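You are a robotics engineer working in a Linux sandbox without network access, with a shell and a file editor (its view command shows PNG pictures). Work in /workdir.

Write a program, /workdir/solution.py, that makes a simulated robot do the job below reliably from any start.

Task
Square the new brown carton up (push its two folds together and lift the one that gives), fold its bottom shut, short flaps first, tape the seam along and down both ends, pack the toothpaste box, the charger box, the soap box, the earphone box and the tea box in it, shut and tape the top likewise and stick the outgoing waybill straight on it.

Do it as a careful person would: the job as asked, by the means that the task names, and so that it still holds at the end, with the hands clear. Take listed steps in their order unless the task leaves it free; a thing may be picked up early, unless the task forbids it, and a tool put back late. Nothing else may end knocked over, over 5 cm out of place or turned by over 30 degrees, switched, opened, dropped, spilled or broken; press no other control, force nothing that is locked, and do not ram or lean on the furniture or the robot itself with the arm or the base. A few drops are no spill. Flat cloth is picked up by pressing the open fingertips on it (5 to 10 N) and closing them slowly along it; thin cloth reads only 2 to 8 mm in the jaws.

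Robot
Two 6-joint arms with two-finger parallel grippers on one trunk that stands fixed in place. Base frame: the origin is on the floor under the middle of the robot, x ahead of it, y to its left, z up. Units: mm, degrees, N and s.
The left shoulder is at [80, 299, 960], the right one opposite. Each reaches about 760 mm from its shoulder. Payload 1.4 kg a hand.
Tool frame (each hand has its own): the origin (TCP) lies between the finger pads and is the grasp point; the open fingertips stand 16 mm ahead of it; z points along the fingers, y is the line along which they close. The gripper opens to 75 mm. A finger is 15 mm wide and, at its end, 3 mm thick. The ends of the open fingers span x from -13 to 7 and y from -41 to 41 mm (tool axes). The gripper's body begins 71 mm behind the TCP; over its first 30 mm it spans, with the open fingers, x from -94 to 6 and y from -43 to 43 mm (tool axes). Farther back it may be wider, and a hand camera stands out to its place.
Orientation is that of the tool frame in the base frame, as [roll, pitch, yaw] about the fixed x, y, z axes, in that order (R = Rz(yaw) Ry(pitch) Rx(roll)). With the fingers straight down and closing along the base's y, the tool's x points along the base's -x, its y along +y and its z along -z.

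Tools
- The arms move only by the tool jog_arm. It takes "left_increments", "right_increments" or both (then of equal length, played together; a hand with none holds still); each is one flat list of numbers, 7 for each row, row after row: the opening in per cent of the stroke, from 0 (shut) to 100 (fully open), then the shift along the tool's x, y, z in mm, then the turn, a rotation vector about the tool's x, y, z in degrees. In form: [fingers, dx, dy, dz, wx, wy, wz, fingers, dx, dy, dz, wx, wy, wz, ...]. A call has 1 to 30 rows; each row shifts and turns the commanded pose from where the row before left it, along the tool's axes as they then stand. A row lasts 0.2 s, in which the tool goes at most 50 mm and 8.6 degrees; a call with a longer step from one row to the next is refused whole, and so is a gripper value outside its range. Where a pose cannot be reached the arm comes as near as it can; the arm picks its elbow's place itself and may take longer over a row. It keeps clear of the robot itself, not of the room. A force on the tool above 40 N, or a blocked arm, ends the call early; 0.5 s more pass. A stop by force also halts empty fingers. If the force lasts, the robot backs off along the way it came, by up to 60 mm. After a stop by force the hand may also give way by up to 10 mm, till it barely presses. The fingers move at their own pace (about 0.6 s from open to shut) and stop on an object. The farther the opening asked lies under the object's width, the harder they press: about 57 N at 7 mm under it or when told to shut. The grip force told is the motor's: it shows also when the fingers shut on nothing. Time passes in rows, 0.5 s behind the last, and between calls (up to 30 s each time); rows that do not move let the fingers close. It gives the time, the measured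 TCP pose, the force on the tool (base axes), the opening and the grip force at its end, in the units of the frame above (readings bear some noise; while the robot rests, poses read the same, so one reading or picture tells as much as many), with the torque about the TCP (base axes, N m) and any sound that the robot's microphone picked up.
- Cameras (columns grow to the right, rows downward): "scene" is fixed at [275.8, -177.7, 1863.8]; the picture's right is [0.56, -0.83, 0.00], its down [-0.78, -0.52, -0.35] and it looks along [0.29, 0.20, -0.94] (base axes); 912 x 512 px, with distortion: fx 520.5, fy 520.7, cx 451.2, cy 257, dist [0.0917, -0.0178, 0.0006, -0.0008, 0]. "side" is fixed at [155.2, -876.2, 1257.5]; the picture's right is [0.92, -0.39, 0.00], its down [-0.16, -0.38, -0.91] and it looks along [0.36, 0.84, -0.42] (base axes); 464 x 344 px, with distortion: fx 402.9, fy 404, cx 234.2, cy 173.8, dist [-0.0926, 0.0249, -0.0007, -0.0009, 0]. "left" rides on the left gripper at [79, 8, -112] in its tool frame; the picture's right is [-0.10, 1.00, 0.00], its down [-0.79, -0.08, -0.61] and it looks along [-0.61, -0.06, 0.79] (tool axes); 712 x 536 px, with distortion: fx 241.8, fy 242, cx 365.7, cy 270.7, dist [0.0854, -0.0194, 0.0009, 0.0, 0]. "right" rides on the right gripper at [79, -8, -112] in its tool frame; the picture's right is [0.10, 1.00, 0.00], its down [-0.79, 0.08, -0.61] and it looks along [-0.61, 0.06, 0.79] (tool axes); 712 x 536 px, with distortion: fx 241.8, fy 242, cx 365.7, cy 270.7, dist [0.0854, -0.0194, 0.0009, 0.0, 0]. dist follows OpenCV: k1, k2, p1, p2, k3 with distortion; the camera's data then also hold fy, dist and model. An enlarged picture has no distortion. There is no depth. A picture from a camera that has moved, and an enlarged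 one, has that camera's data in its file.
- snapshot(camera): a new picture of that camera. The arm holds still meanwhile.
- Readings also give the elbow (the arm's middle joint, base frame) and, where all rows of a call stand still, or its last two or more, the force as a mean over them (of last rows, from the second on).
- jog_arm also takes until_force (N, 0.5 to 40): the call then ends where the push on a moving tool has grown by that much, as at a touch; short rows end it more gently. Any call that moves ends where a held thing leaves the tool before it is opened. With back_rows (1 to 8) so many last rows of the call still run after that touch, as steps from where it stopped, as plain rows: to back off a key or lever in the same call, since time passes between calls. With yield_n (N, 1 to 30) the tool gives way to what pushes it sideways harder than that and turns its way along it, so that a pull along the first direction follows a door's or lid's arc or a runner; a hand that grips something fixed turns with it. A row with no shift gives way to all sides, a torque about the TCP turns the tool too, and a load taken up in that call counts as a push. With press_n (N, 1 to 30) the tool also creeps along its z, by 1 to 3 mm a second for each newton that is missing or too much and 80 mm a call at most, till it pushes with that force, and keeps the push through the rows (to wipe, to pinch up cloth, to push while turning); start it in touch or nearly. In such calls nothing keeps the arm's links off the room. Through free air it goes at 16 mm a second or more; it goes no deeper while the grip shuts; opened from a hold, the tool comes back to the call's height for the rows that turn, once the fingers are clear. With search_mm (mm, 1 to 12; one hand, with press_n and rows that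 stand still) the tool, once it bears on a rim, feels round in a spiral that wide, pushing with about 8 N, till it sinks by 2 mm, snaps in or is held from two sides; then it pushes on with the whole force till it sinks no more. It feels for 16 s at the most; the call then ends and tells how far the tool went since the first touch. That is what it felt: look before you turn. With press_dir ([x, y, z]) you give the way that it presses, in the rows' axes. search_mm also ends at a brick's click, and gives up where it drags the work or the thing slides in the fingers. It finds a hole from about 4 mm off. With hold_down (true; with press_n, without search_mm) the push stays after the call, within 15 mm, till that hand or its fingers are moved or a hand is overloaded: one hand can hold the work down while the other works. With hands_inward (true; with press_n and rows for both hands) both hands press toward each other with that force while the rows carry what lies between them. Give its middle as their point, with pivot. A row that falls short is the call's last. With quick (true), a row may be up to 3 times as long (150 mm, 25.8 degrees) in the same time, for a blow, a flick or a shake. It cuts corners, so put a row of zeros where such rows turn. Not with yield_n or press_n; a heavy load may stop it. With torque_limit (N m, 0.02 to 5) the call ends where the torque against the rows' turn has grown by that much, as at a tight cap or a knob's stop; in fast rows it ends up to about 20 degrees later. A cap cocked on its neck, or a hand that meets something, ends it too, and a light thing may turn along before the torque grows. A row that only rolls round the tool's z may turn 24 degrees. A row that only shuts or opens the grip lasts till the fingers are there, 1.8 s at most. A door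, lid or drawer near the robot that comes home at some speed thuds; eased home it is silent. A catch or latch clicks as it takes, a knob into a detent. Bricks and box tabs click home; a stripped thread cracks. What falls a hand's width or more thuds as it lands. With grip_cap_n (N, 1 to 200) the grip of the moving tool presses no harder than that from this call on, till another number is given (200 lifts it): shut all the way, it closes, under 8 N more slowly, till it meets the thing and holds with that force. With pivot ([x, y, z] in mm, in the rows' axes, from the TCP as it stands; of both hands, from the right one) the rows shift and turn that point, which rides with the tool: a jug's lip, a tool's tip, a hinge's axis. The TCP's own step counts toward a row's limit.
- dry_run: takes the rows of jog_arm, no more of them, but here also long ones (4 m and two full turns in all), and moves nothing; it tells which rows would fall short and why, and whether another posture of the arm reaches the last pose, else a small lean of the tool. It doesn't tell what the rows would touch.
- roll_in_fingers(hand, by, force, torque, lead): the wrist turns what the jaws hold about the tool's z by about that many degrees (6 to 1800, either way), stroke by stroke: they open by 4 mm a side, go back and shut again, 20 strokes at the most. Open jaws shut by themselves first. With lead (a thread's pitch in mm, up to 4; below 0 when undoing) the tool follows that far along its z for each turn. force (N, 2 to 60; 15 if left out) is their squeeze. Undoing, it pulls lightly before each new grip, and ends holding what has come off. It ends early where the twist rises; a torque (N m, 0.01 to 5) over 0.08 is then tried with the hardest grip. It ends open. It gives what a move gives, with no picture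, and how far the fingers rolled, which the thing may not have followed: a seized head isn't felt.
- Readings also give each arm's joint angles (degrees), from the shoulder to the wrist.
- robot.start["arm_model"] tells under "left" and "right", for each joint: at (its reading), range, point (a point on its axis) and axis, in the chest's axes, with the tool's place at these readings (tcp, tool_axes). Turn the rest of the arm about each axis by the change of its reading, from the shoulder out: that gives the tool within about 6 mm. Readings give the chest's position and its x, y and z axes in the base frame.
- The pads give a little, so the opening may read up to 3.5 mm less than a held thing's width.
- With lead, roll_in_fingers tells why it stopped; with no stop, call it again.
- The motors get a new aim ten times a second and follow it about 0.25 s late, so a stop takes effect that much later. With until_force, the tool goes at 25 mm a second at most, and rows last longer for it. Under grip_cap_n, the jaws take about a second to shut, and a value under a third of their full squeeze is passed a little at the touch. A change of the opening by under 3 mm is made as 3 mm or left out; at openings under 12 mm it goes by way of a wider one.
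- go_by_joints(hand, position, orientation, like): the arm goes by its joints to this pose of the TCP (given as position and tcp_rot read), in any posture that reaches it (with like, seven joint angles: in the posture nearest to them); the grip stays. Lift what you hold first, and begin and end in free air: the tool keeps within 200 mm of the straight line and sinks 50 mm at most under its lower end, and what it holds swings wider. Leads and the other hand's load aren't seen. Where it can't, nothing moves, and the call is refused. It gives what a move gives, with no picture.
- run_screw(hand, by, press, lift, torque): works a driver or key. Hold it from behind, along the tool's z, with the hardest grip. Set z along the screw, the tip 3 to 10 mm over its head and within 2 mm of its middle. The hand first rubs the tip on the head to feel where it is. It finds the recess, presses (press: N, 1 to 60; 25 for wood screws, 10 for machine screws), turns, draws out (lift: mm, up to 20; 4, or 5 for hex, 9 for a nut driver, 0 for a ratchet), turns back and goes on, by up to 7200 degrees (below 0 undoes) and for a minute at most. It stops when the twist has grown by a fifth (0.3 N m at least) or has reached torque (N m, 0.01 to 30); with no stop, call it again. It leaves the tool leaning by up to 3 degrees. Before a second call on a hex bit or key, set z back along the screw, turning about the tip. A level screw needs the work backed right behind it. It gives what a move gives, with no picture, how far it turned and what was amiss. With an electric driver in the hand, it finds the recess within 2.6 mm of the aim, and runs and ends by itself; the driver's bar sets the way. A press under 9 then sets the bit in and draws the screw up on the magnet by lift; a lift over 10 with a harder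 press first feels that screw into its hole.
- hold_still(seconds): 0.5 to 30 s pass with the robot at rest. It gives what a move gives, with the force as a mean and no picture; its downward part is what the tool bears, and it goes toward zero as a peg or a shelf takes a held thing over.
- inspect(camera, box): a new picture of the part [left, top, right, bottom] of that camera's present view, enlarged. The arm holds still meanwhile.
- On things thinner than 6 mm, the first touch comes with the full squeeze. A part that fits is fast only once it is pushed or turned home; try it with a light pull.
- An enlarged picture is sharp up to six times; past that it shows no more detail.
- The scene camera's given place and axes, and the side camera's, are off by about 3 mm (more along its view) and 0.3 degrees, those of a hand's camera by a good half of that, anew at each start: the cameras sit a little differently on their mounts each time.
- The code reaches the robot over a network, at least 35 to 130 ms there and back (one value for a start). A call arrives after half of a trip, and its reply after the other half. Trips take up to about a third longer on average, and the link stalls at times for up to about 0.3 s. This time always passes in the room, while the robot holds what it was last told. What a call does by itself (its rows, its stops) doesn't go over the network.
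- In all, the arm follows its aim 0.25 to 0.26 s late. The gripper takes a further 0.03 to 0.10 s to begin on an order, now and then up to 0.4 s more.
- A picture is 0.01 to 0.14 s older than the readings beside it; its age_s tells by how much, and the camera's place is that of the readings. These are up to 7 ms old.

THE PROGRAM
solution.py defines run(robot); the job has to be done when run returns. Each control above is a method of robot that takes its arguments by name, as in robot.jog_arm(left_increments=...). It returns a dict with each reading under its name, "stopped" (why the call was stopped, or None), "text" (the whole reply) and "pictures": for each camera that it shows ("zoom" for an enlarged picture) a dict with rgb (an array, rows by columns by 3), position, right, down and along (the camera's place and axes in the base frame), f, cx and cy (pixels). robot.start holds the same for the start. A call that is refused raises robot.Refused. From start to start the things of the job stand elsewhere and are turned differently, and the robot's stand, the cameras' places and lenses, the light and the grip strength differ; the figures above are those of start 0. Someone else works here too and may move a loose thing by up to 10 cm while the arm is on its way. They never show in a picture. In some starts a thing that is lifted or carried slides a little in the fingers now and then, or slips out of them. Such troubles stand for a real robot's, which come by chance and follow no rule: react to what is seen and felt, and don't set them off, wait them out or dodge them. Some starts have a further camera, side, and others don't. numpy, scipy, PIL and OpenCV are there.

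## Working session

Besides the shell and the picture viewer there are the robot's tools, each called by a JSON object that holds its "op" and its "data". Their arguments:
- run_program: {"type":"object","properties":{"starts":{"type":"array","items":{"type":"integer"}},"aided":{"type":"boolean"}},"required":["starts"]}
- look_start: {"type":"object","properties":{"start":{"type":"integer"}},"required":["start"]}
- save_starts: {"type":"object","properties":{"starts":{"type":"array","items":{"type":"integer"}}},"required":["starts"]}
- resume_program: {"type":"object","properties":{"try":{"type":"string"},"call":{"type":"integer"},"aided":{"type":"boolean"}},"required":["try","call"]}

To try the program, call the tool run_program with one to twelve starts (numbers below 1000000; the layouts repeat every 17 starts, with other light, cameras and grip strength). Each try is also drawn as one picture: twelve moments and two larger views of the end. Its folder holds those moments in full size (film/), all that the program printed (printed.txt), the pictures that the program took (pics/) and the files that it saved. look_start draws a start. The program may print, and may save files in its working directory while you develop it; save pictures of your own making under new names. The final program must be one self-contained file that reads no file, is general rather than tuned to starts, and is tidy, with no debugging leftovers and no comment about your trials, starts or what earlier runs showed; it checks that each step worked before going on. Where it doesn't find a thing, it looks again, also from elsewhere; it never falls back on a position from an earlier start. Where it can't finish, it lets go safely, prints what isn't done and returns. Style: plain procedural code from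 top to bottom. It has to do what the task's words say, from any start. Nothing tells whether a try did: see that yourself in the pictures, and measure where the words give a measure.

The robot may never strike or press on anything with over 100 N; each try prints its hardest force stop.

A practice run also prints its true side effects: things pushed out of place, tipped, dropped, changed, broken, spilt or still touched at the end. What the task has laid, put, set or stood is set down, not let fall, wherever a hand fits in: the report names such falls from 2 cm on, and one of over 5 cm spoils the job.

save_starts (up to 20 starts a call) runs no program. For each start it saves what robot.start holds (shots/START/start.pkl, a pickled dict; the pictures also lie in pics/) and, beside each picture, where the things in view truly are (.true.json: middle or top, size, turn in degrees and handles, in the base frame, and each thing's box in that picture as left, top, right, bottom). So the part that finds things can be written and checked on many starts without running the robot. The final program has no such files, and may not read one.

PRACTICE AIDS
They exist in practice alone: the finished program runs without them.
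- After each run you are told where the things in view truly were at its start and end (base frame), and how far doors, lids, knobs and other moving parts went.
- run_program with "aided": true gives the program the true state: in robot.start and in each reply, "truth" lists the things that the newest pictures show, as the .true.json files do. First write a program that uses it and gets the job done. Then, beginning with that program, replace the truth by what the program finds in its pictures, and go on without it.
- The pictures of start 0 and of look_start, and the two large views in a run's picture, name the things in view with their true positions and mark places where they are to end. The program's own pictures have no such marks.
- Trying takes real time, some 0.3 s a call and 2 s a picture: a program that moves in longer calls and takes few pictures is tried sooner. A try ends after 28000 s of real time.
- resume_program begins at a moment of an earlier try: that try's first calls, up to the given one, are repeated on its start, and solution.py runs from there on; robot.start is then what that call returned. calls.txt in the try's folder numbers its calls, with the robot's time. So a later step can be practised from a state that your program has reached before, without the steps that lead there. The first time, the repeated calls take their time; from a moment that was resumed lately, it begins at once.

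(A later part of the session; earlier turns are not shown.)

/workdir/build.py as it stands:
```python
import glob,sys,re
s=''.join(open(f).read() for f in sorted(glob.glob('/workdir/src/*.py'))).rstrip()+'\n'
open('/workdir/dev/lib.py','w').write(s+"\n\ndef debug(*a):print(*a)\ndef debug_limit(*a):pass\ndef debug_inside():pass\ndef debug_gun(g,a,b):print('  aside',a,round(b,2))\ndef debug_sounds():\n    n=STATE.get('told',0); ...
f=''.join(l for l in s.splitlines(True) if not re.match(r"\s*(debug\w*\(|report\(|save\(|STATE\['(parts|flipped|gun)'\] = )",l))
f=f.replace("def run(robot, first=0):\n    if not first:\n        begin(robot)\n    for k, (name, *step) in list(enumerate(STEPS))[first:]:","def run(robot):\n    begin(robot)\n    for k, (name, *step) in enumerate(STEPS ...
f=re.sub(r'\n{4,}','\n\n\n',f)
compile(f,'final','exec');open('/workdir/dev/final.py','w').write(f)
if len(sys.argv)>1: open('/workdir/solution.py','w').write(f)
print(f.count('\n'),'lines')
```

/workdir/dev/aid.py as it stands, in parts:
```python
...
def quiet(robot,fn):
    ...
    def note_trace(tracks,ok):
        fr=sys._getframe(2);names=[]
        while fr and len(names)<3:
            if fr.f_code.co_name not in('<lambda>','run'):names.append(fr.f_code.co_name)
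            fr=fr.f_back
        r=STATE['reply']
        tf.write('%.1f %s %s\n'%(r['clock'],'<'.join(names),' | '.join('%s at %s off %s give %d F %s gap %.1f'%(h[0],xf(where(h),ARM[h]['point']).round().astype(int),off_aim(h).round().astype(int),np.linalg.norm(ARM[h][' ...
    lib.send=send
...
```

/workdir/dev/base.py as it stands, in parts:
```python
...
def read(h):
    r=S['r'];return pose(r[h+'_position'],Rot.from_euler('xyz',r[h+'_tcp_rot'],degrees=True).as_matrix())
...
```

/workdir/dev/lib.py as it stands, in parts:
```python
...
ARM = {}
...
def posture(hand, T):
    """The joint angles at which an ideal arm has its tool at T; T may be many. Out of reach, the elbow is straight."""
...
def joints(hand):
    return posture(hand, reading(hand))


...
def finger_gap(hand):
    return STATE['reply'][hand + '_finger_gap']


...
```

```bash
cd /workdir && cat res.py full.py; grep -n "" runs/155_start1106/calls.txt | awk '$0 ~ / 40[5-8]\./' | cut -c1-600 | head; cat src/m_run.py
```

```text
# res.py RUN STEP -> writes solution.py that resumes the job at that step, prints the call number
import sys,re
run,k=sys.argv[1],int(sys.argv[2]);last=sys.argv[3] if len(sys.argv)>3 else '99'
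open('/workdir/solution.py','w').write(f'''import sys; sys.path.insert(0,'/workdir/dev')
from aid import *
def run(robot):
    restore(robot,'{run}/s{k}');lib.STEPS=STEPS[:{last}]
    quiet(robot,lambda:lib.run(robot,{k}))
''')
t=float(re.findall(r'saved s%d at ([\d.]+)'%k,open(f'/workdir/runs/{run}/log.txt').read())[-1])
L=[l.split() for l in open(f'/workdir/runs/{run}/calls.txt')]
print([' '.join(l) for l in L if abs(float(l[1])-t)<0.06])
import sys; sys.path.insert(0,'/workdir/dev')
from aid import *
def run(robot):
    quiet(robot,lambda:lib.run(robot))
327:327 405.1 s jog_arm
328:328 405.2 s snapshot
329:329 405.3 s snapshot
330:330 406.2 s jog_arm
331:331 406.3 s snapshot
332:332 406.4 s snapshot
333:333 407.6 s jog_arm
334:334 408.4 s jog_arm


# ---------------------------------------------------------------- the job

def recover():
    """Frees both hands after a trouble. What they still hold goes back where it was taken; what they lost lies somewhere below."""
    for hand in HANDS:
        if ARM[hand]['load'] and not holds(hand, ARM[hand]['load'][0]):
            name, _, grip = ARM[hand]['load']
            T = where(hand) @ inv(grip)
            if name not in BOXES or not is_upright(STATE['carton']) or apart([block(T[:3, 3], 0, [1, 1, 1])], [footprint(STATE['carton'])]) > 0:
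                THINGS[name] = pose([*T[:2, 3], TABLE], rot(Z, heading(T[:3, 0])))
            ARM[hand].update(held=None, load=None, weight=[])
        relax(hand)
    with suppress(RuntimeError):
        follow(12, **{hand: where(hand) for hand in HANDS})
    for hand in HANDS:
        with suppress(RuntimeError):
            back_off(hand)
    for hand in sorted(HANDS, key=lambda hand: bool(ARM[hand]['load'])):
        if ARM[hand]['load']:
            put(hand, *ARM[hand]['load'])
        ARM[hand].update(held=None, point=TIP)
        with suppress(RuntimeError):
            park(hand)


def attempt(step, *arguments):
    """Does a step; after a trouble, frees the hands, finds the carton again and starts the step anew."""
    for retries in range(5):
        STATE['retries'] = retries
        try:
            if retries:
                recover()
                if 'carton' in STATE:
                    withdraw((), 8)
            step(*arguments)
            return
        except Exception as trouble:
            debug('again:', trouble)
            last = trouble
    raise last


def lay_gun_ready():
    STATE.setdefault('home', THINGS['gun'])
    STATE['stand'] = gun_stand()
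    move_gun(STATE['stand'])
    park('right')


def put_gun_back():
    move_carton(label_site(), 80)
    move_gun(STATE['home'])


STEPS = (('find the things', survey),
         ('lay the tape gun ready', lay_gun_ready),
         ('make room for the carton', clear_room),
         ('square the carton up', square_up),
         ('stand it bottom up', stand_up, 14),
         ('fold the left bottom flap', fold_left_flap),
         ('fold the right bottom flap', fold_right_flap, False),
         ('fold the long bottom flaps', fold_long_flaps),
         ('tape the bottom', tape_seam),
         ('lay the carton on its side', lay_on_side),
         ('stand it on its bottom', stand_up, 0),
         *((f'pack the {name}', pack_box, name) for name in SLOTS),
         ('fold the left top flap', fold_left_flap),
         ('fold the right top flap', fold_right_flap, True),
         ('fold the long top flaps', fold_long_flaps),
         ('tape the top', tape_seam),
         ('put the tape gun back', put_gun_back),
         ('lay the waybill on', lay_label),
         ('rub the waybill down', rub_label),
         ('have the waybill straight', check_label))


def run(robot, first=0):
    if not first:
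        begin(robot)
    for k, (name, *step) in list(enumerate(STEPS))[first:]:
        debug('STEP', k, name)
        try:
            attempt(*step)
        except Exception as trouble:
            with suppress(Exception):
                recover()
            print(f'Stopped: {trouble}. Not done:', '; '.join(name for name, *_ in STEPS[k:]))
            return
        save(f's{k + 1}')
    print('Done.')
```

```bash
cd /workdir && cat src/i_pick.py src/k_pack.py
```

```text
# ---------------------------------------------------------------- picking and placing

def end_for_end(T):
    return T @ pose(np.zeros(3), rot(Z, 180))


def change(A, B):
    return np.linalg.norm(B[:2, 3] - A[:2, 3]) + abs(wrap(heading(B[:3, 0]) - heading(A[:3, 0])))


def search_near(name, views):
    """Looks for a thing round its known place. Tells how well it is seen, and where."""
    old = THINGS[name]
    if name in BOXES:
        T = match_print(name, views[0], old, 130, range(0, 360, 6), 2)[1]
        match, T = match_print(name, views[0], T, 4, range(-4, 5), 0.8)
        score, T = match - 0.25, T if T[:3, 0] @ old[:3, 0] > 0 else end_for_end(T)
    else:
        score, T = search(name, views, old[:2, 3], (130, 130), heading(old[:3, 0]) + np.arange(-48, 49, 12))
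    debug('  near', name, round(score, 2), (T[:2, 3] - old[:2, 3]).round(), round(wrap(heading(T[:3, 0]) - heading(old[:3, 0]))))
    return score, T


def find_thing(name, hand):
    """Finds a thing exactly with a hand's camera. While it is not seen, searches the whole table and looks from elsewhere."""
    for choice in range(4):
        middle = corners(bulk(name, THINGS[name])).mean((0, 1))
        views = look_from(hand, middle, (260, 300, 340), surroundings(), choice)
        score, T = search_near(name, views) if views else (0, None)
        if score > 0.44 - 0.02 * choice or score > 0.35 and change(THINGS[name], T) < 18:
            THINGS[name] = T
            return
        park(hand)
        views.append(look('scene'))
        look_round(views, surroundings())
        THINGS[name] = (search_print if name in BOXES and choice != 1 else search_table)(name, views)[1]
    fail(f'the {name} is not to be seen')


def held_balls(name, grip):
    """Balls, in the tool's frame, that fill a thing held thus."""
    balls = []
    for middle, _, half in bulk(name, np.eye(4)):
        radius = min(half[1], half[2]) + 2
        counts = np.ceil(half[:2] / radius).astype(int)
        xs, ys = (np.linspace(-1, 1, count) * max(side - radius, 0) for count, side in zip(counts, half))
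        balls += [(*xf(inv(grip), middle + [x, y, 0]), radius) for x in xs for y in ys]
    return np.array(balls)


def holds(hand, name):
    return abs(finger_gap(hand) + 0.5 - SHAPES[name][0]['size'][1]) < 6


def looks_alike(name, earlier, view):
    """Tells whether two close pictures agree, as far as they show it, on the pattern of a thing's top where it should lie."""
    patterns = []
    for seen, rim_width in ((earlier, 6), (view, 12)):
        rows = []
        for part in SHAPES[name][:2]:
            reach = [np.arange(-size // 2 - rim_width, size // 2 + rim_width) for size in (part['size'][0], max(SHAPES[name][-1]['size'][1], part['size'][1]))]
            points = grid(THINGS[name] @ shift(*part['at'], part['size'][2]), *reach)
            image, shown = sample(seen, tint(seen).transpose(1, 2, 0), points) * np.float32([2, 2, 1]), grow(unhidden(seen, points) > 0.01, -4)
            rows.append(np.dstack([(cv2.GaussianBlur(image, (0, 0), 1.5) - cv2.GaussianBlur(image, (0, 0), 5)) * shown[..., None], shown]))
        patterns.append(rows)
    sums = sum(np.array([cv2.matchTemplate(*map(np.ascontiguousarray, pair), cv2.TM_CCORR) for pair in (
        (b[..., :3], a[..., :3]), (b[..., 3], (a[..., :3] ** 2).sum(2)), ((b[..., :3] ** 2).sum(2), a[..., 3]))]) for a, b in zip(*patterns))
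    debug('  alike', np.max(sums[0] / np.sqrt(sums[1] * sums[2] + 1)).round(2), sums[1].max().round())
    return sums[1].max() < 6 or np.max(sums[0] / np.sqrt(sums[1] * sums[2] + 1)) > 0.35


def reach_round(hand, name, grip, wary):
    """Lowers the open fingers round a thing. Tells whether they got there; when wary, also whether it has stayed in its place."""
    view = look(hand)
    score, T = search_near(name, [view, look('scene')])
    if change(THINGS[name], T) < 15 and score > 0.3:
        THINGS[name] = T
    elif wary:
        return False
    low = THINGS[name] @ grip
    for height in (48, 20, 0):
        follow(12 if height > 20 else 8, **{hand: blend(low, lifted(hand, 85, low), height / 85, TIP)})
        if off_aim(hand)[2] <= 8 or STATE['reply'][hand + '_contact_force'][2] < 7:
            settle(hand, within=9 if height == 20 else 1.5)
        if height < 48 and off_aim(hand)[2] > 8:
            return False
        if height != 20:
            earlier, view = view, look(hand)
            if wary and not looks_alike(name, earlier, view):
                return False
    return True


def pick(hand, name, best_grip, opening=100):
    """Takes a thing by the grip that suits where it lies, and lifts it. Gives that grip, in the thing's frame."""
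    for attempt in range(6):
        before = THINGS[name]
        if attempt == 2:
            for other in [other for other in BOXES if other in THINGS and other != name]:
                if apart(bulk(other, THINGS[other]), bulk(name, before)) < 110:
                    find_thing(other, hand)
        find_thing(name, hand)
        wary = attempt == 0 or change(before, THINGS[name]) > 15
        grip = best_grip()
        travel(hand, lifted(hand, 85, THINGS[name] @ grip), surroundings(), opening)
        if reach_round(hand, name, grip, wary):
            fingers(5, **{hand: 0})
            debug('  gap', finger_gap(hand), off_aim(hand).round(1))
            if holds(hand, name):
                weight, centre = WEIGHTS[name]
                ARM[hand].update(held=held_balls(name, grip), weight=[(weight * Z, xf(inv(grip), centre))], load=(name, THINGS.pop(name), grip))
                follow(12, **{hand: lifted(hand, 70)})
                return grip
            fingers(4, **{hand: opening})
        debug('again pick')
        follow(15, **{hand: lifted(hand, 85, THINGS[name] @ grip)})
    return fail(f'the {name} cannot be gripped')


def let_go(hand, opening):
    ARM[hand].update(held=None, load=None, weight=[], point=TIP, trim=np.zeros(6))
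    send({hand: [command(hand, ARM[hand]['q'])] * 2})
    fingers(4, **{hand: opening})


def put(hand, name, T, grip):
    """Sets the held thing down on the table at T."""
    travel(hand, lifted(hand, 60, T @ grip), surroundings())
    settle(hand)
    follow(8, **{hand: T @ grip})
    let_go(hand, min(90, finger_gap(hand) / 0.75 + 40))
    THINGS[name] = T
    follow(15, **{hand: lifted(hand, 85)})


# ---------------------------------------------------------------- packing

# Where each box goes: along the carton, across it, and how high above its floor. The left short flap keeps room to be bent in.
SLOTS = {'toothpaste box': (-20, -37, 0), 'charger box': (7, 31, 0), 'soap box': (-65, 31, 0),
         'earphone box': (-56, 34, 30), 'tea box': (-20, -33, 34)}
PACKING_LEAN = 12


def box_grip(name, along, slant, spin, roll=0):
    """Across a box, in its frame. Rolled fingers go as deep as the table lets the lower one."""
    height = SHAPES[name][0]['size'][2]
    return placed([along, 0, max(height - 27 + abs(slant) / 3, 3 + 35 * abs(sin(roll)) + 8 * abs(sin(slant)))],
                  rot(X, roll) @ rot(Y, -slant) @ lean(spin=spin), TIP)


def in_slot(name):
    """The box as it is set down in the carton, leaning towards the middle, where the hand has room."""
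    s, y, z = SLOTS[name]
    lift = SHAPES[name][0]['size'][1] / 2 * sin(PACKING_LEAN)
    return STATE['carton']['pose'] @ pose([s, y, z + lift - HALF_HEIGHT[0]], rot(X, PACKING_LEAN * np.sign(y)))


def packing_grips(name):
    """The grips on a box, and how much room each leaves the hand in the carton."""
    length, width, _ = SHAPES[name][0]['size']
    grips = np.array([box_grip(name, along, slant, spin) for along in np.linspace(-1, 1, 11) * min(length / 2 - (5.5 if SLOTS[name][0] > 0 else 9), 32)
                      for slant in np.arange(-22.5, 23, 2.5) for spin in (0, 180)])
    ways = [[in_slot(name) @ grip, shift(z=25) @ in_slot(name) @ grip] for grip in grips]
    return grips, rate('left', ways, ROOM + panels(STATE['carton'])[:8], width + 8) - np.abs(grips[:, 0, 3]) / 20


def taking(name, T, grips):
    """How well the left hand gets at a box that lies at T with each of these grips, from either end."""
    poses = np.concatenate([T @ grips, end_for_end(T) @ grips])
    scores = rate('left', np.stack([poses, lifted('left', 60, poses)], 1), surroundings(name), 75)
    return np.minimum(scores, 9 + 1.5 * clearance('left', posture('left', poses), on_table(name), 75)).reshape(2, -1)


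def best_of(what, name, grips, scores):
    """The best grip on a box; the box's known pose is turned end for end where that suits it."""
    both = overall(taking(name, THINGS[name], grips), scores)
    end, k = choose(what, list(np.ndindex(both.shape)), both.ravel())
    THINGS[name] = end_for_end(THINGS[name]) if end else THINGS[name]
    return grips[k]


def drag_nearer(name, grips):
    """Presses on a box that the fingers cannot get round, and drags it to where they can."""
    find_thing(name, 'left')
    T = THINGS[name]
    top = xf(T, [0, 0, SHAPES[name][0]['size'][2]])
    away = heading(top - JOINTS['left'][0][0])
    others = on_table(name) + [footprint(STATE['carton'])]
    moves = [pose(-far * rot(Z, away + aside) @ X) for far in (45, 80) for aside in range(-180, 180, 24)]
    move = choose('drag a box', moves, [40 + overall(taking(name, move @ T, grips[::3]).max(), 10 + apart(
        bulk(name, move @ T) + bulk(name, blend(T, move @ T, 0.5)), others)) for move in moves])
    presses = [placed(top, lean(away + aside, tilt, spin), TIP) for aside in (-20, 0, 20) for tilt in range(0, 71, 10) for spin in (-90, 0, 90)]
    press = choose('press on a box', presses, overall(rate('left', [[shift(z=25) @ P, P, move @ P] for P in presses], surroundings(name), 0))
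                   - [4 * P[2, 2] for P in presses])
    travel('left', shift(z=25) @ press, surroundings(), 0)
    settle('left')
    follow(6, left=(shift(z=-8) @ press, -5 * Z))
    press = shift(z=min(off_aim('left')[2] - 8, 6)) @ press
    follow(8, left=[(press, -5 * Z), (move @ press, 2.5 * unit(move[:3, 3]) - 5 * Z), move @ press, lifted('left', 30, move @ press)])
    THINGS[name] = move @ T
    find_thing(name, 'left')


def bring_near(name):
    """Moves a box that lies awkwardly to a free place from which it can be packed."""
    options = [(slant, spin, roll) for slant in range(-60, 61, 10) for spin in (0, 180) for roll in range(-12, 13, 4)]
    grips = np.array([box_grip(name, 0, *option) for option in options])
    for _ in range(3):
        if taking(name, THINGS[name], grips).max() < 4:
            drag_nearer(name, grips)
    grip = pick('left', name, lambda: best_of('fetch a box', name, grips, [12 - abs(roll) / 3 - abs(slant) / 30 for slant, _, roll in options]))
    slant, spin, roll = options[int(np.argmin(np.abs(grips - grip).sum((1, 2))))]
    level = box_grip(name, 0, slant, spin, roll / 2)
    grips, scores = packing_grips(name)
    places = [pose([x, y, TABLE], rot(Z, yaw)) for x in range(int(STATE['front']) + 45, 581, 25)
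              for y in range(220, int(STATE['left']) - 55, 25) for yaw in range(0, 360, 30)]
    fits = rate('left', [[T @ level, lifted('left', 60, T @ level), T @ grips[np.argmax(scores)]] for T in places], surroundings(), 75)
    for k in np.flatnonzero(fits > -2):
        blocks = bulk(name, places[k])
        edge = corners(blocks)[..., 0].min() - STATE['front']
        fits[k] = overall(fits[k], room_for(blocks) - 12, apart(blocks, working_room() + [footprint(STATE['carton'])]), edge)
    put('left', name, choose('put a box down', places, fits), level)
    park('left')


def clear_room():
    for name in BOXES:
        if apart(bulk(name, THINGS[name]), working_room()) < -8:
            bring_near(name)


def way_in(low, gap):
    """Poses, from above the flaps down to this one, that keep the hand and the box clear of the carton."""
    C, way = STATE['carton']['pose'], [low]
    steps = [(tilt, along) for tilt in range(0, 16, 3) for along in range(-18, 19, 6)]
    for rise in (30, 35, 35, 35, 35, 40):
        body = xf(way[-1], [0, 0, -100])
        tries = np.array([placed(body + C[:3, :3] @ [along, 0, rise], rot(C[:3, 1], tilt) @ way[-1][:3, :3], [0, 0, -100]) for tilt, along in steps])
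        scores = np.minimum(rate('left', tries[:, None], ROOM + panels(STATE['carton'])[:8], gap, ARM['left']['held']), 16)
        way.append(choose('enter the carton', tries, scores - [tilt / 6 + abs(along) / 12 for tilt, along in steps]))
    return way[::-1]


def lower_in(way):
    """Lowers the held box along its way. When it or the hand comes to rest on something too high, tries again a little aside."""
    stations, start = [blend(A, B, t) for A, B in zip(way, way[1:]) for t in (0, 0.5)] + way[-1:], 1
    for k, aside in enumerate((0 * X, 7 * X, -7 * X, 6 * Y, -6 * Y, 0 * X)):
        poses = list(pose(STATE['carton']['pose'][:3, :3] @ aside) @ stations)
        for n in range(start, len(poses)):
            follow(9 if n < 11 else 6, 4, left=poses[n])
            if off_aim('left')[2] > (10 if n < 9 else 12 + 6 * k):
                break
            if n in (2, 4, 8, 10) and off_aim('left')[2] < 12:
                settle('left', within=2.5)
        else:
            report('in')
            return poses[::2]
        report('stuck')
        debug('again lower', n)
        relax('left')
        start = max(n - 6, 0)
        follow(10, 4, left=poses[start:n + 1][::-1])
    return fail('a box does not go into the carton')


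def shove_on(y):
    """Pushes the box that has just been set down on to the left, where the hand has no room to bring it.

    It slides only if its far end already lies on the left bottom flap, whose edge makes a step in the floor.
    """
    way = [STATE['carton']['pose'] @ placed([s, y, z - HALF_HEIGHT[0]], rot(X, 14) @ rot(Y, -slant) @ lean(spin=180), TIP)
           for s, z, slant in ((-32, 54, -14), (-58, 52, -27), (-58, 18, -27), (-42, 18, -18), (-26, 18, -9))]
    follow(8, 4, left=way[0])
    follow(8, 4, {'left': 33}, left=way[1])
    settle('left', within=2.5)
    follow(8, 4, left=way[2:])
    trim('left', gain=0.7, turning=False)
    follow(left=way[-1])
    report('shoved')
    relax('left')
    follow(8, 4, left=[way[3], way[0]])


def pack_box(name):
    if name not in THINGS:
        return
    true_up(40, left=0, right=1)
    grips, scores = packing_grips(name)
    find_thing(name, 'left')
    if np.minimum(taking(name, THINGS[name], grips), scores).max() < min(8, scores.max() - 2):
        bring_near(name)
    grip = pick('left', name, lambda: best_of('pack a box', name, grips, scores))
    gap = SHAPES[name][0]['size'][1] + 9
    way = way_in(in_slot(name) @ grip, gap)
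    travel('left', way[0], surroundings())
    settle('left')
    report('above')
    way = lower_in(way)
    let_go('left', gap / 0.75)
    if name == 'charger box':
        shove_on(SLOTS[name][1])
    follow(10, 4, left=way[-2 - (name == 'charger box')::-1])
    report('out')
    withdraw()
    debug_inside()
```

```bash
cd /workdir && python - <<'E'
s=open('dev/aid.py').read()
s=s.replace("""F %s gap %.1f'%(h[0],""","""F %s gap %.1f dq %s'%(h[0],""").replace("""astype(int),finger_gap(h)) for h in tracks)""","""astype(int),finger_gap(h),(posture(h,ARM[h]['sent'])-joints(h)).round().astype(int)) for h in tracks)""")
open('dev/aid.py','w').write(s)
E
python build.py; python res.py 155_start1106 6 7
for s in 1022 1041 1005; do echo == $s; awk '/STEP 11/,0' runs/155_start$s/log.txt | grep -v "^  outline\|^flap\|  found" | cut -c1-250 | head -70; done
```

```text
2504 lines
['278 373.0 s jog_arm']
== 1022
STEP 11 pack the toothpaste box
  near toothpaste box 0.66 [1. 1.] -1
  near toothpaste box 0.66 [0. 1.] 1
pack a box 10 (0, 81)
  near toothpaste box 0.47 [-2.  1.] -1
  alike 0.11 1398.0
again pick
  near toothpaste box 0.41 [ 44. -89.] 1
  near toothpaste box 0.63 [-0.  1.] 4
pack a box 10 (0, 81)
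  near toothpaste box 0.59 [-0.  1.] 1
  alike 0.86 866.0
  alike 0.87 790.0
  gap 39.4 [-0.4  0.3 -0.6]
above th 90.8 [415 -53 802] az 140 xz 0 Z [  0   0 100] fl [1 0 1 1] [ 0 -1  7] [ 3 -3 -1] give 3 2
stuck th 90.8 [415 -53 802] az 140 xz 0 Z [  0   0 100] fl [1 0 1 1] [ 2 -2 14] [ 3 -3 -1] give 2 2
again lower 2
stuck th 90.8 [415 -52 803] az 140 xz 0 Z [  0   0 100] fl [1 0 1 1] [ 1 -3 13] [ 3 -3 -1] give 5 2
again lower 4
stuck th 90.8 [415 -52 803] az 140 xz 0 Z [  0   0 100] fl [1 0 1 1] [ 2 -2 17] [ 4 -3 -1] give 5 1
again lower 3
in th 90.8 [415 -53 803] az 140 xz 1 Z [  1   0 100] fl [1 0 1 1] [ 1 -1  2] [ 4 -3 -1] give 9 1
out th 90.8 [415 -53 802] az 140 xz 0 Z [  0   0 100] fl [1 0 1 1] [ 0  0 -9] [ 4 -3 -1] give 13 1
rest th 90.8 [415 -53 802] az 140 xz -0 Z [  0   0 100] fl [1 0 1 1] [0 0 2] [ 0  0 -1] give 6 6
inside ('too', [-23, -32, 19], -1, 0)
saved s12 at 896.1
STEP 12 pack the charger box
  near charger box 0.42 [-2. -3.] -2
  near charger box 0.43 [ 1. -0.] 2
fetch a box 12 (0, 157)
  near charger box 0.39 [-8.  1.] -3
  alike 0.87 163.0
  alike 0.0 0.0
  gap 48.3 [-0.3 -0.3  0.9]
put a box down 30 543
  near charger box 0.43 [ 4. 14.] 2
pack a box 6 (0, 11)
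  near charger box 0.4 [ 3. -2.] -2
  alike 0.93 367.0
  alike 0.87 257.0
  gap 49.0 [-1.2 -0.2 -1.5]
above th 90.8 [415 -53 802] az 140 xz 0 Z [  0   0 100] fl [1 0 1 1] [ 1 -1  0] [-2  0 -2] give 2 4
in th 90.8 [415 -52 803] az 140 xz 0 Z [  0   0 100] fl [1 0 1 1] [-1 -1  4] [-2  0 -2] give 8 4
shoved th 90.8 [414 -45 803] az 139 xz 0 Z [  0   0 100] fl [1 0 1 1] [ 1 -1 -6] [-2  1 -2] give 6 4
out th 90.8 [415 -45 802] az 139 xz 0 Z [  0   0 100] fl [1 0 1 1] [ 2 -3 -4] [-2  1 -2] give 14 4
rest th 90.8 [415 -45 802] az 139 xz -0 Z [  0   0 100] fl [1 0 1 1] [0 0 1] [-2  1 -2] give 6 4
inside ('too', [-23, -32, 19], 0, 0) ('cha', [145, -547, 14], -21, 0)
saved s13 at 1022.6
STEP 13 pack the soap box
  near soap box 0.68 [-2.  0.] 1
  near soap box 0.68 [ 1. -0.] -1
pack a box 9 (1, 347)
  near soap box 0.67 [-0.  1.] 0
  alike 0.96 297.0
  alike 0.88 205.0
  gap 51.3 [ 0.8  0.5 -0.1]
above th 90.8 [415 -45 802] az 139 xz 0 Z [  0   0 100] fl [1 0 1 1] [-2  2 -2] [-3  1 -1] give 6 3
in th 90.8 [415 -45 803] az 139 xz 0 Z [  0   0 100] fl [1 0 1 1] [ 0 -2  7] [-3  1 -1] give 11 3
out th 90.8 [417 -43 802] az 139 xz -0 Z [  0   0 100] fl [1 0 1 1] [ 3 -3  0] [-3  1 -1] give 10 3
rest th 90.8 [417 -43 802] az 139 xz -0 Z [  0   1 100] fl [1 0 1 1] [-2 -2  1] [-3  1 -1] give 5 3
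inside ('too', [-23, -33, 19], 0, 0) ('cha', [146, -544, 17], -21, 0) ('soa', [-60, 31, 16], 1, 0)
saved s14 at 1100.9
STEP 14 pack the earphone box
  near earphone box 0.33 [45. 16.] -1
  near earphone box 0.35 [-32.   4.] -56
  near earphone box 0.38 [-8. -0.] 0
  near earphone box 0.38 [-26. -25.] 1
  near earphone box 0.3 [-10. -37.] 74
  near earphone box 0.3 [-30. -29.] 1
  near earphone box 0.35 [-38. -21.] 1
== 1041
STEP 11 pack the toothpaste box
  near toothpaste box 0.53 [-1.  8.] -1
  near toothpaste box 0.55 [0. 0.] 1
pack a box 9 (0, 81)
  near toothpaste box 0.45 [-1. -0.] 1
  alike 0.96 1480.0
  alike 0.93 1439.0
  gap 39.6 [-0.3  0.1  0.2]
above th 90.0 [414 -51 802] az 141 xz 0 Z [  0   0 100] fl [1 0 1 0] [ 1 -1  3] [-1 -1  0] give 11 4
in th 90.0 [414 -52 803] az 141 xz 0 Z [  0   0 100] fl [1 0 1 0] [ 2 -1  3] [-2 -2 -1] give 10 4
out th 90.0 [414 -51 802] az 141 xz 0 Z [  0   0 100] fl [1 0 1 0] [ 2  4 -3] [-2 -2 -1] give 9 4
rest th 90.0 [413 -52 802] az 141 xz -0 Z [  0   0 100] fl [1 0 1 0] [2 4 1] [-2 -2 -1] give 9 4
inside ('too', [-18, -37, 19], 1, 0)
saved s12 at 916.7
STEP 12 pack the charger box
  near charger box 0.68 [1. 2.] 1
  near charger box 0.69 [-1.  0.] -1
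pack a box 6 (0, 11)
  near charger box 0.67 [ 1. -2.] -1
  alike 0.97 238.0
  alike 0.91 187.0
  gap 51.5 [ 1.2 -0.8  1.3]
above th 90.0 [413 -52 802] az 141 xz 0 Z [  0   0 100] fl [1 0 1 0] [-1  1 -4] [-2 -2  0] give 9 3
in th 90.0 [414 -52 803] az 141 xz -0 Z [  0   0 100] fl [1 0 1 0] [0 0 7] [-3 -3 -1] give 17 3
shoved th 90.0 [412 -51 803] az 140 xz 0 Z [  0   0 100] fl [1 0 1 0] [ 4 -1 -4] [-3 -3 -1] give 10 3
out th 90.0 [412 -51 802] az 140 xz 0 Z [  0   0 100] fl [1 0 1 0] [7 1 3] [-3 -3 -1] give 9 3
rest th 90.0 [411 -51 802] az 140 xz -0 Z [  0   0 100] fl [1 0 1 0] [3 1 2] [-3 -3 -1] give 9 2
inside ('too', [-18, -37, 19], 1, 0) ('cha', [22, 29, 17], 3, 4)
saved s13 at 995.5
STEP 13 pack the soap box
  near soap box 0.49 [-6.  1.] -4
  near soap box 0.5 [0. 1.] 0
pack a box 9 (1, 347)
  near soap box 0.59 [ 1. -2.] 0
  alike 0.93 253.0
  alike 0.8 173.0
  gap 51.7 [-1.2  0.2 -1.4]
cut short: 325 stopped in row 8 (left hand): the held thing left the tool; the commanded pose is now the measured one
again: stopped in row 8 (left hand): the held thing left the tool; the commanded pose is now the measured one
rest th 90.0 [411 -51 802] az 140 xz -0 Z [  0   0 100] fl [1 0 1 0] [-2  0  0] [ 1 -1 -1] give 3 3
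  near soap box 0.16 [-125.  -50.] -20
  near soap box 0.32 [ -2. -10.] 3
  near soap box 0.49 [-2. -6.] 2
  near soap box 0.49 [-0. -2.] -2
fetch a box 13 (0, 101)
  near soap box 0.19 [-2. 12.] 28
again pick
  near soap box 0.32 [ 2. -4.] 0
  near soap box 0.37 [-3. -9.] -14
  near soap box 0.15 [-38.  -9.] -85
  near soap box 0.21 [ 1. -9.] -11
again: the soap box is not to be seen
rest th 90.0 [411 -51 802] az 140 xz -0 Z [  0   0 100] fl [1 0 1 0] [-1 -2  0] [ 2 -1  0] give 5 8
  near soap box 0.34 [ 2. -4.] -11
  near soap box 0.32 [-2. -2.] 3
  near soap box 0.14 [ 3. -9.] -6
  near soap box 0.22 [ 3. -9.] -11
again: the soap box is not to be seen
rest th 90.0 [411 -51 802] az 140 xz -0 Z [  0   0 100] fl [1 0 1 0] [ 0 -1 -1] [ 0 -1 -1] give 6 6
  near soap box 0.34 [-1. -7.] -14
  near soap box 0.32 [-3. -1.] 4
  near soap box 0.31 [-5. -9.] -2
  near soap box 0.32 [3. 4.] 4
again: the soap box is not to be seen
rest th 90.0 [411 -51 802] az 140 xz -0 Z [  0   0 100] fl [1 0 1 0] [-2  0 -1] [0 2 0] give 3 5
  near soap box 0.31 [2. 3.] 3
  near soap box 0.33 [-2. -2.] 3
  near soap box 0.3 [-5. -9.] 0
  near soap box 0.32 [5. 4.] 4
again: the soap box is not to be seen
== 1005
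STEP 11 pack the toothpaste box
  near toothpaste box 0.66 [-2.  2.] -3
  near toothpaste box 0.66 [0. 1.] 1
pack a box 9 (0, 81)
  near toothpaste box 0.48 [-3.  1.] -1
  alike 0.98 1327.0
  alike 0.9 1240.0
  gap 39.7 [ 0.1  1.  -1.1]
above th 88.4 [418 -48 802] az 140 xz 0 Z [  0   0 100] fl [1 0 1 1] [0 0 2] [-2 -3 -4] give 2 5
in th 88.4 [418 -48 803] az 140 xz 0 Z [  0   0 100] fl [1 0 1 1] [0 0 3] [-3 -3 -4] give 8 5
out th 88.4 [418 -48 802] az 140 xz -0 Z [  0   0 100] fl [1 0 1 1] [-2  2 -7] [-3 -3 -4] give 12 5
rest th 88.4 [418 -48 802] az 140 xz -0 Z [  0   1 100] fl [1 0 1 1] [-3  2 -1] [-3 -3 -4] give 3 5
inside ('too', [-17, -39, 19], 0, 0)
saved s12 at 860.2
STEP 12 pack the charger box
  near charger box 0.67 [-0.  8.] 1
  near charger box 0.68 [ 1. -1.] -1
drag a box 68 25
press on a box 30 33
  near charger box 0.67 [8. 3.] -1
  near charger box 0.67 [-1. -0.] 0
fetch a box 9 (0, 111)
  near charger box 0.67 [ 0. -3.] -1
  alike 0.96 226.0
  alike 0.93 246.0
  gap 53.9 [ 3.8 -0.1  6. ]
cut short: 8 stopped in row 6 (left hand): the held thing left the tool; the commanded pose is now the measured one
again: stopped in row 6 (left hand): the held thing left the tool; the commanded pose is now the measured one
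rest th 88.4 [418 -48 802] az 140 xz -0 Z [  0   1 100] fl [1 0 1 1] [-1  0 -1] [ 2 -1 -5] give 5 6
  near charger box 0.65 [-4.  0.] -1
  near charger box 0.65 [ 1. -0.] -1
fetch a box 8 (1, 56)
  near charger box 0.68 [-1.  5.] 1
  alike 0.97 211.0
  alike 0.93 213.0
  gap 54.2 [ 2.6 -1.2  4.4]
put a box down 30 274
  near charger box 0.63 [3. 7.] -1
pack a box 4 (0, 9)
  near charger box 0.66 [-2.  0.] -1
  alike 0.98 235.0
  alike 0.91 168.0
  gap 51.6 [-0.4 -0.4 -1.8]
above th 88.4 [418 -49 803] az 140 xz -0 Z [  0   0 100] fl [1 0 1 1] [ 0 -1  1] [ 3 -1 -3] give 5 5
in th 88.4 [418 -48 803] az 140 xz 0 Z [  0   0 100] fl [1 0 1 1] [ 8 -8  7] [ 3 -1 -3] give 16 5
shoved th 88.5 [420 -48 803] az 139 xz 0 Z [  0   0 100] fl [ 1 -9  1  1] [ 18 -14  19] [ 3 -1 -3] give 17 5
out th 88.5 [419 -48 803] az 139 xz -0 Z [  0   0 100] fl [ 1 -1  1  1] [0 1 0] [ 3 -1 -3] give 9 5
rest th 88.5 [419 -48 802] az 139 xz -0 Z [  0   0 100] fl [ 1 -1  1  1] [0 0 5] [ 3 -1 -3] give 7 5
inside ('too', [-17, -40, 19], -1, 0) ('cha', [-1, 26, 17], -1, 3)
saved s13 at 1051.0
STEP 13 pack the soap box
  near soap box 0.68 [-2.  7.] -1
  near soap box 0.68 [ 1. -1.] 1
pack a box 8 (1, 387)
  near soap box 0.69 [-1.  2.] -2
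  alike 0.96 261.0
  alike 0.88 162.0
  gap 51.6 [-1.6  0.6 -1.6]
above th 88.5 [420 -48 802] az 139 xz -0 Z [  0   0 100] fl [ 1 -1  1  1] [ 1  1 -1] [ 3 -1 -3] give 14 5
stuck th 88.5 [419 -48 803] az 139 xz 0 Z [  0   0 100] fl [ 1 -1  1  1] [ 1 -3 17] [ 3 -1 -3] give 39 5
again lower 11
stuck th 88.5 [419 -47 803] az 139 xz 0 Z [  0   0 100] fl [ 1 -1  1  1] [ 3 -5 31] [ 3 -1 -3] give 52 5
again lower 12
stuck th 88.5 [420 -50 803] az 139 xz 0 Z [  0   0 100] fl [ 1 -1  1  1] [ 1 -2 31] [ 3 -1 -3] give 48 5
again lower 12
stuck th 88.5 [420 -50 803] az 139 xz 0 Z [  0   0 100] fl [ 1 -1  1  1] [ 1 -3 31] [ 3 -1 -3] give 51 5
again lower 12
in th 88.5 [420 -50 803] az 139 xz 0 Z [  0   0 100] fl [ 1 -1  1  1] [ 3 -2 30] [ 3 -1 -3] give 47 5
out th 88.5 [421 -50 802] az 139 xz -0 Z [  0   0 100] fl [-1 -1  1  1] [ 1  3 -3] [ 3 -1 -3] give 7 5
rest th 88.5 [420 -50 802] az 139 xz -0 Z [  0   1 100] fl [-1 -1  1  1] [-1 -2  1] [ 3 -1 -3] give 6 5
```

{"op": "resume_program", "data": {"try": "155_start1106", "call": 278, "aided": true}}

```text
start 1106: the program ran to its end; ended at 434 s after 64 calls; force stops 0; side effects: none; picture: runs/156_start1106/film.png
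truly, at the start (base frame, mm): new brown carton middle [542.0, 140.0, 752.0], turned -103.0 degrees; toothpaste box middle [337.0, 377.0, 767.0], turned -102.0 degrees; new brown carton inside top [498.0, 149.0, 828.0], turned -103.0 degrees; charger box middle [432.0, 334.0, 767.0], turned -159.0 degrees; soap box middle [501.0, 439.0, 765.0], turned 71.0 degrees; earphone box middle [554.0, 339.0, 764.0], turned 0.0 degrees; tea box middle [604.0, 479.0, 770.0], turned -55.0 degrees; outgoing waybill middle [537.0, -392.0, 825.0], turned -95.0 degrees; new brown carton right bottom flap middle [418.0, -22.0, 754.0], turned to -0.0 degrees (shut 90.0, open 0.0); new brown carton back bottom flap middle [422.0, 13.0, 761.0], turned to 0.0 degrees (shut 90.0, open 0.0); new brown carton left bottom flap middle [467.0, 192.0, 758.0], turned to 0.0 degrees (shut 90.0, open 0.0); new brown carton front bottom flap middle [455.0, 159.0, 752.0], turned to 0.0 degrees (shut 90.0, open 0.0); new brown carton back wall middle [509.0, -7.0, 761.0], turned to 178.0 degrees (shut 90.0, open 0.0); new brown carton left wall middle [549.0, 174.0, 758.0], turned to 2.0 degrees (shut 90.0, open 0.0); door lever middle [139.0, 622.0, 1021.0], turned to -0.0 degrees (shut 0.0, open 40.0); blue tape gun middle [524.0, -218.0, 779.0], turned -2.0 degrees
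truly, at the end (base frame, mm): new brown carton middle [359.0, -133.0, 876.0], turned -40.0 degrees; toothpaste box middle [337.0, 377.0, 767.0], turned -102.0 degrees; new brown carton inside top [409.0, -74.0, 921.0], turned -40.0 degrees; charger box middle [432.0, 334.0, 767.0], turned -159.0 degrees; soap box middle [501.0, 439.0, 765.0], turned 71.0 degrees; earphone box middle [554.0, 339.0, 764.0], turned 0.0 degrees; tea box middle [604.0, 479.0, 770.0], turned -55.0 degrees; outgoing waybill middle [537.0, -392.0, 825.0], turned -95.0 degrees; new brown carton front bottom flap middle [359.0, -133.0, 965.0], turned to 0.5 degrees (shut 90.0, open 0.0); blue tape gun middle [372.0, -321.0, 779.0], turned 50.0 degrees; new brown carton front top flap middle [360.0, -132.0, 788.0], turned to 0.7 degrees (shut 90.0, open 0.0); new brown carton left bottom flap middle [352.0, -25.0, 922.0], turned to 92.0 degrees (shut 90.0, open 0.0); door lever middle [139.0, 622.0, 1021.0], turned to -0.0 degrees (shut 0.0, open 40.0); new brown carton right bottom flap middle [463.0, -121.0, 923.0], turned to 89.7 degrees (shut 90.0, open 0.0); new brown carton left wall middle [322.0, -1.0, 876.0], turned to 91.3 degrees (shut 90.0, open 0.0); new brown carton right wall middle [493.0, -145.0, 876.0], turned to 91.3 degrees (shut 90.0, open 0.0)
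truly, parts that move: new brown carton right bottom flap turns from 90 (shut) to 0 (open) degrees: -0 at the start, -0.2 to 147.9 on the way, 89.7 at the end; new brown carton back bottom flap turns from 90 (shut) to 0 (open) degrees: 0 at the start, -10 to 11.2 on the way, 0.7 at the end; new brown carton left bottom flap turns from 90 (shut) to 0 (open) degrees: 0 at the start, 0 to 151.3 on the way, 92 at the end; new brown carton front bottom flap turns from 90 (shut) to 0 (open) degrees: 0 at the start, 0 to 0.6 on the way, 0.5 at the end; new brown carton back wall turns from 90 (shut) to 0 (open) degrees: 178 at the start, 45 to 178 on the way, 88.7 at the end; new brown carton left wall turns from 90 (shut) to 0 (open) degrees: 2 at the start, 2 to 135 on the way, 91.3 at the end; door lever turns from 0 (shut) to 40 (open) degrees: -0 at the start, -0 to -0 on the way, -0 at the end; new brown carton back top flap turns from 90 (shut) to 0 (open) degrees: 0 at the start, -0.1 to 2.8 on the way, 1.8 at the end
STEP 6 fold the right bottom flap | cuts 0 retries 0 | Done.
```

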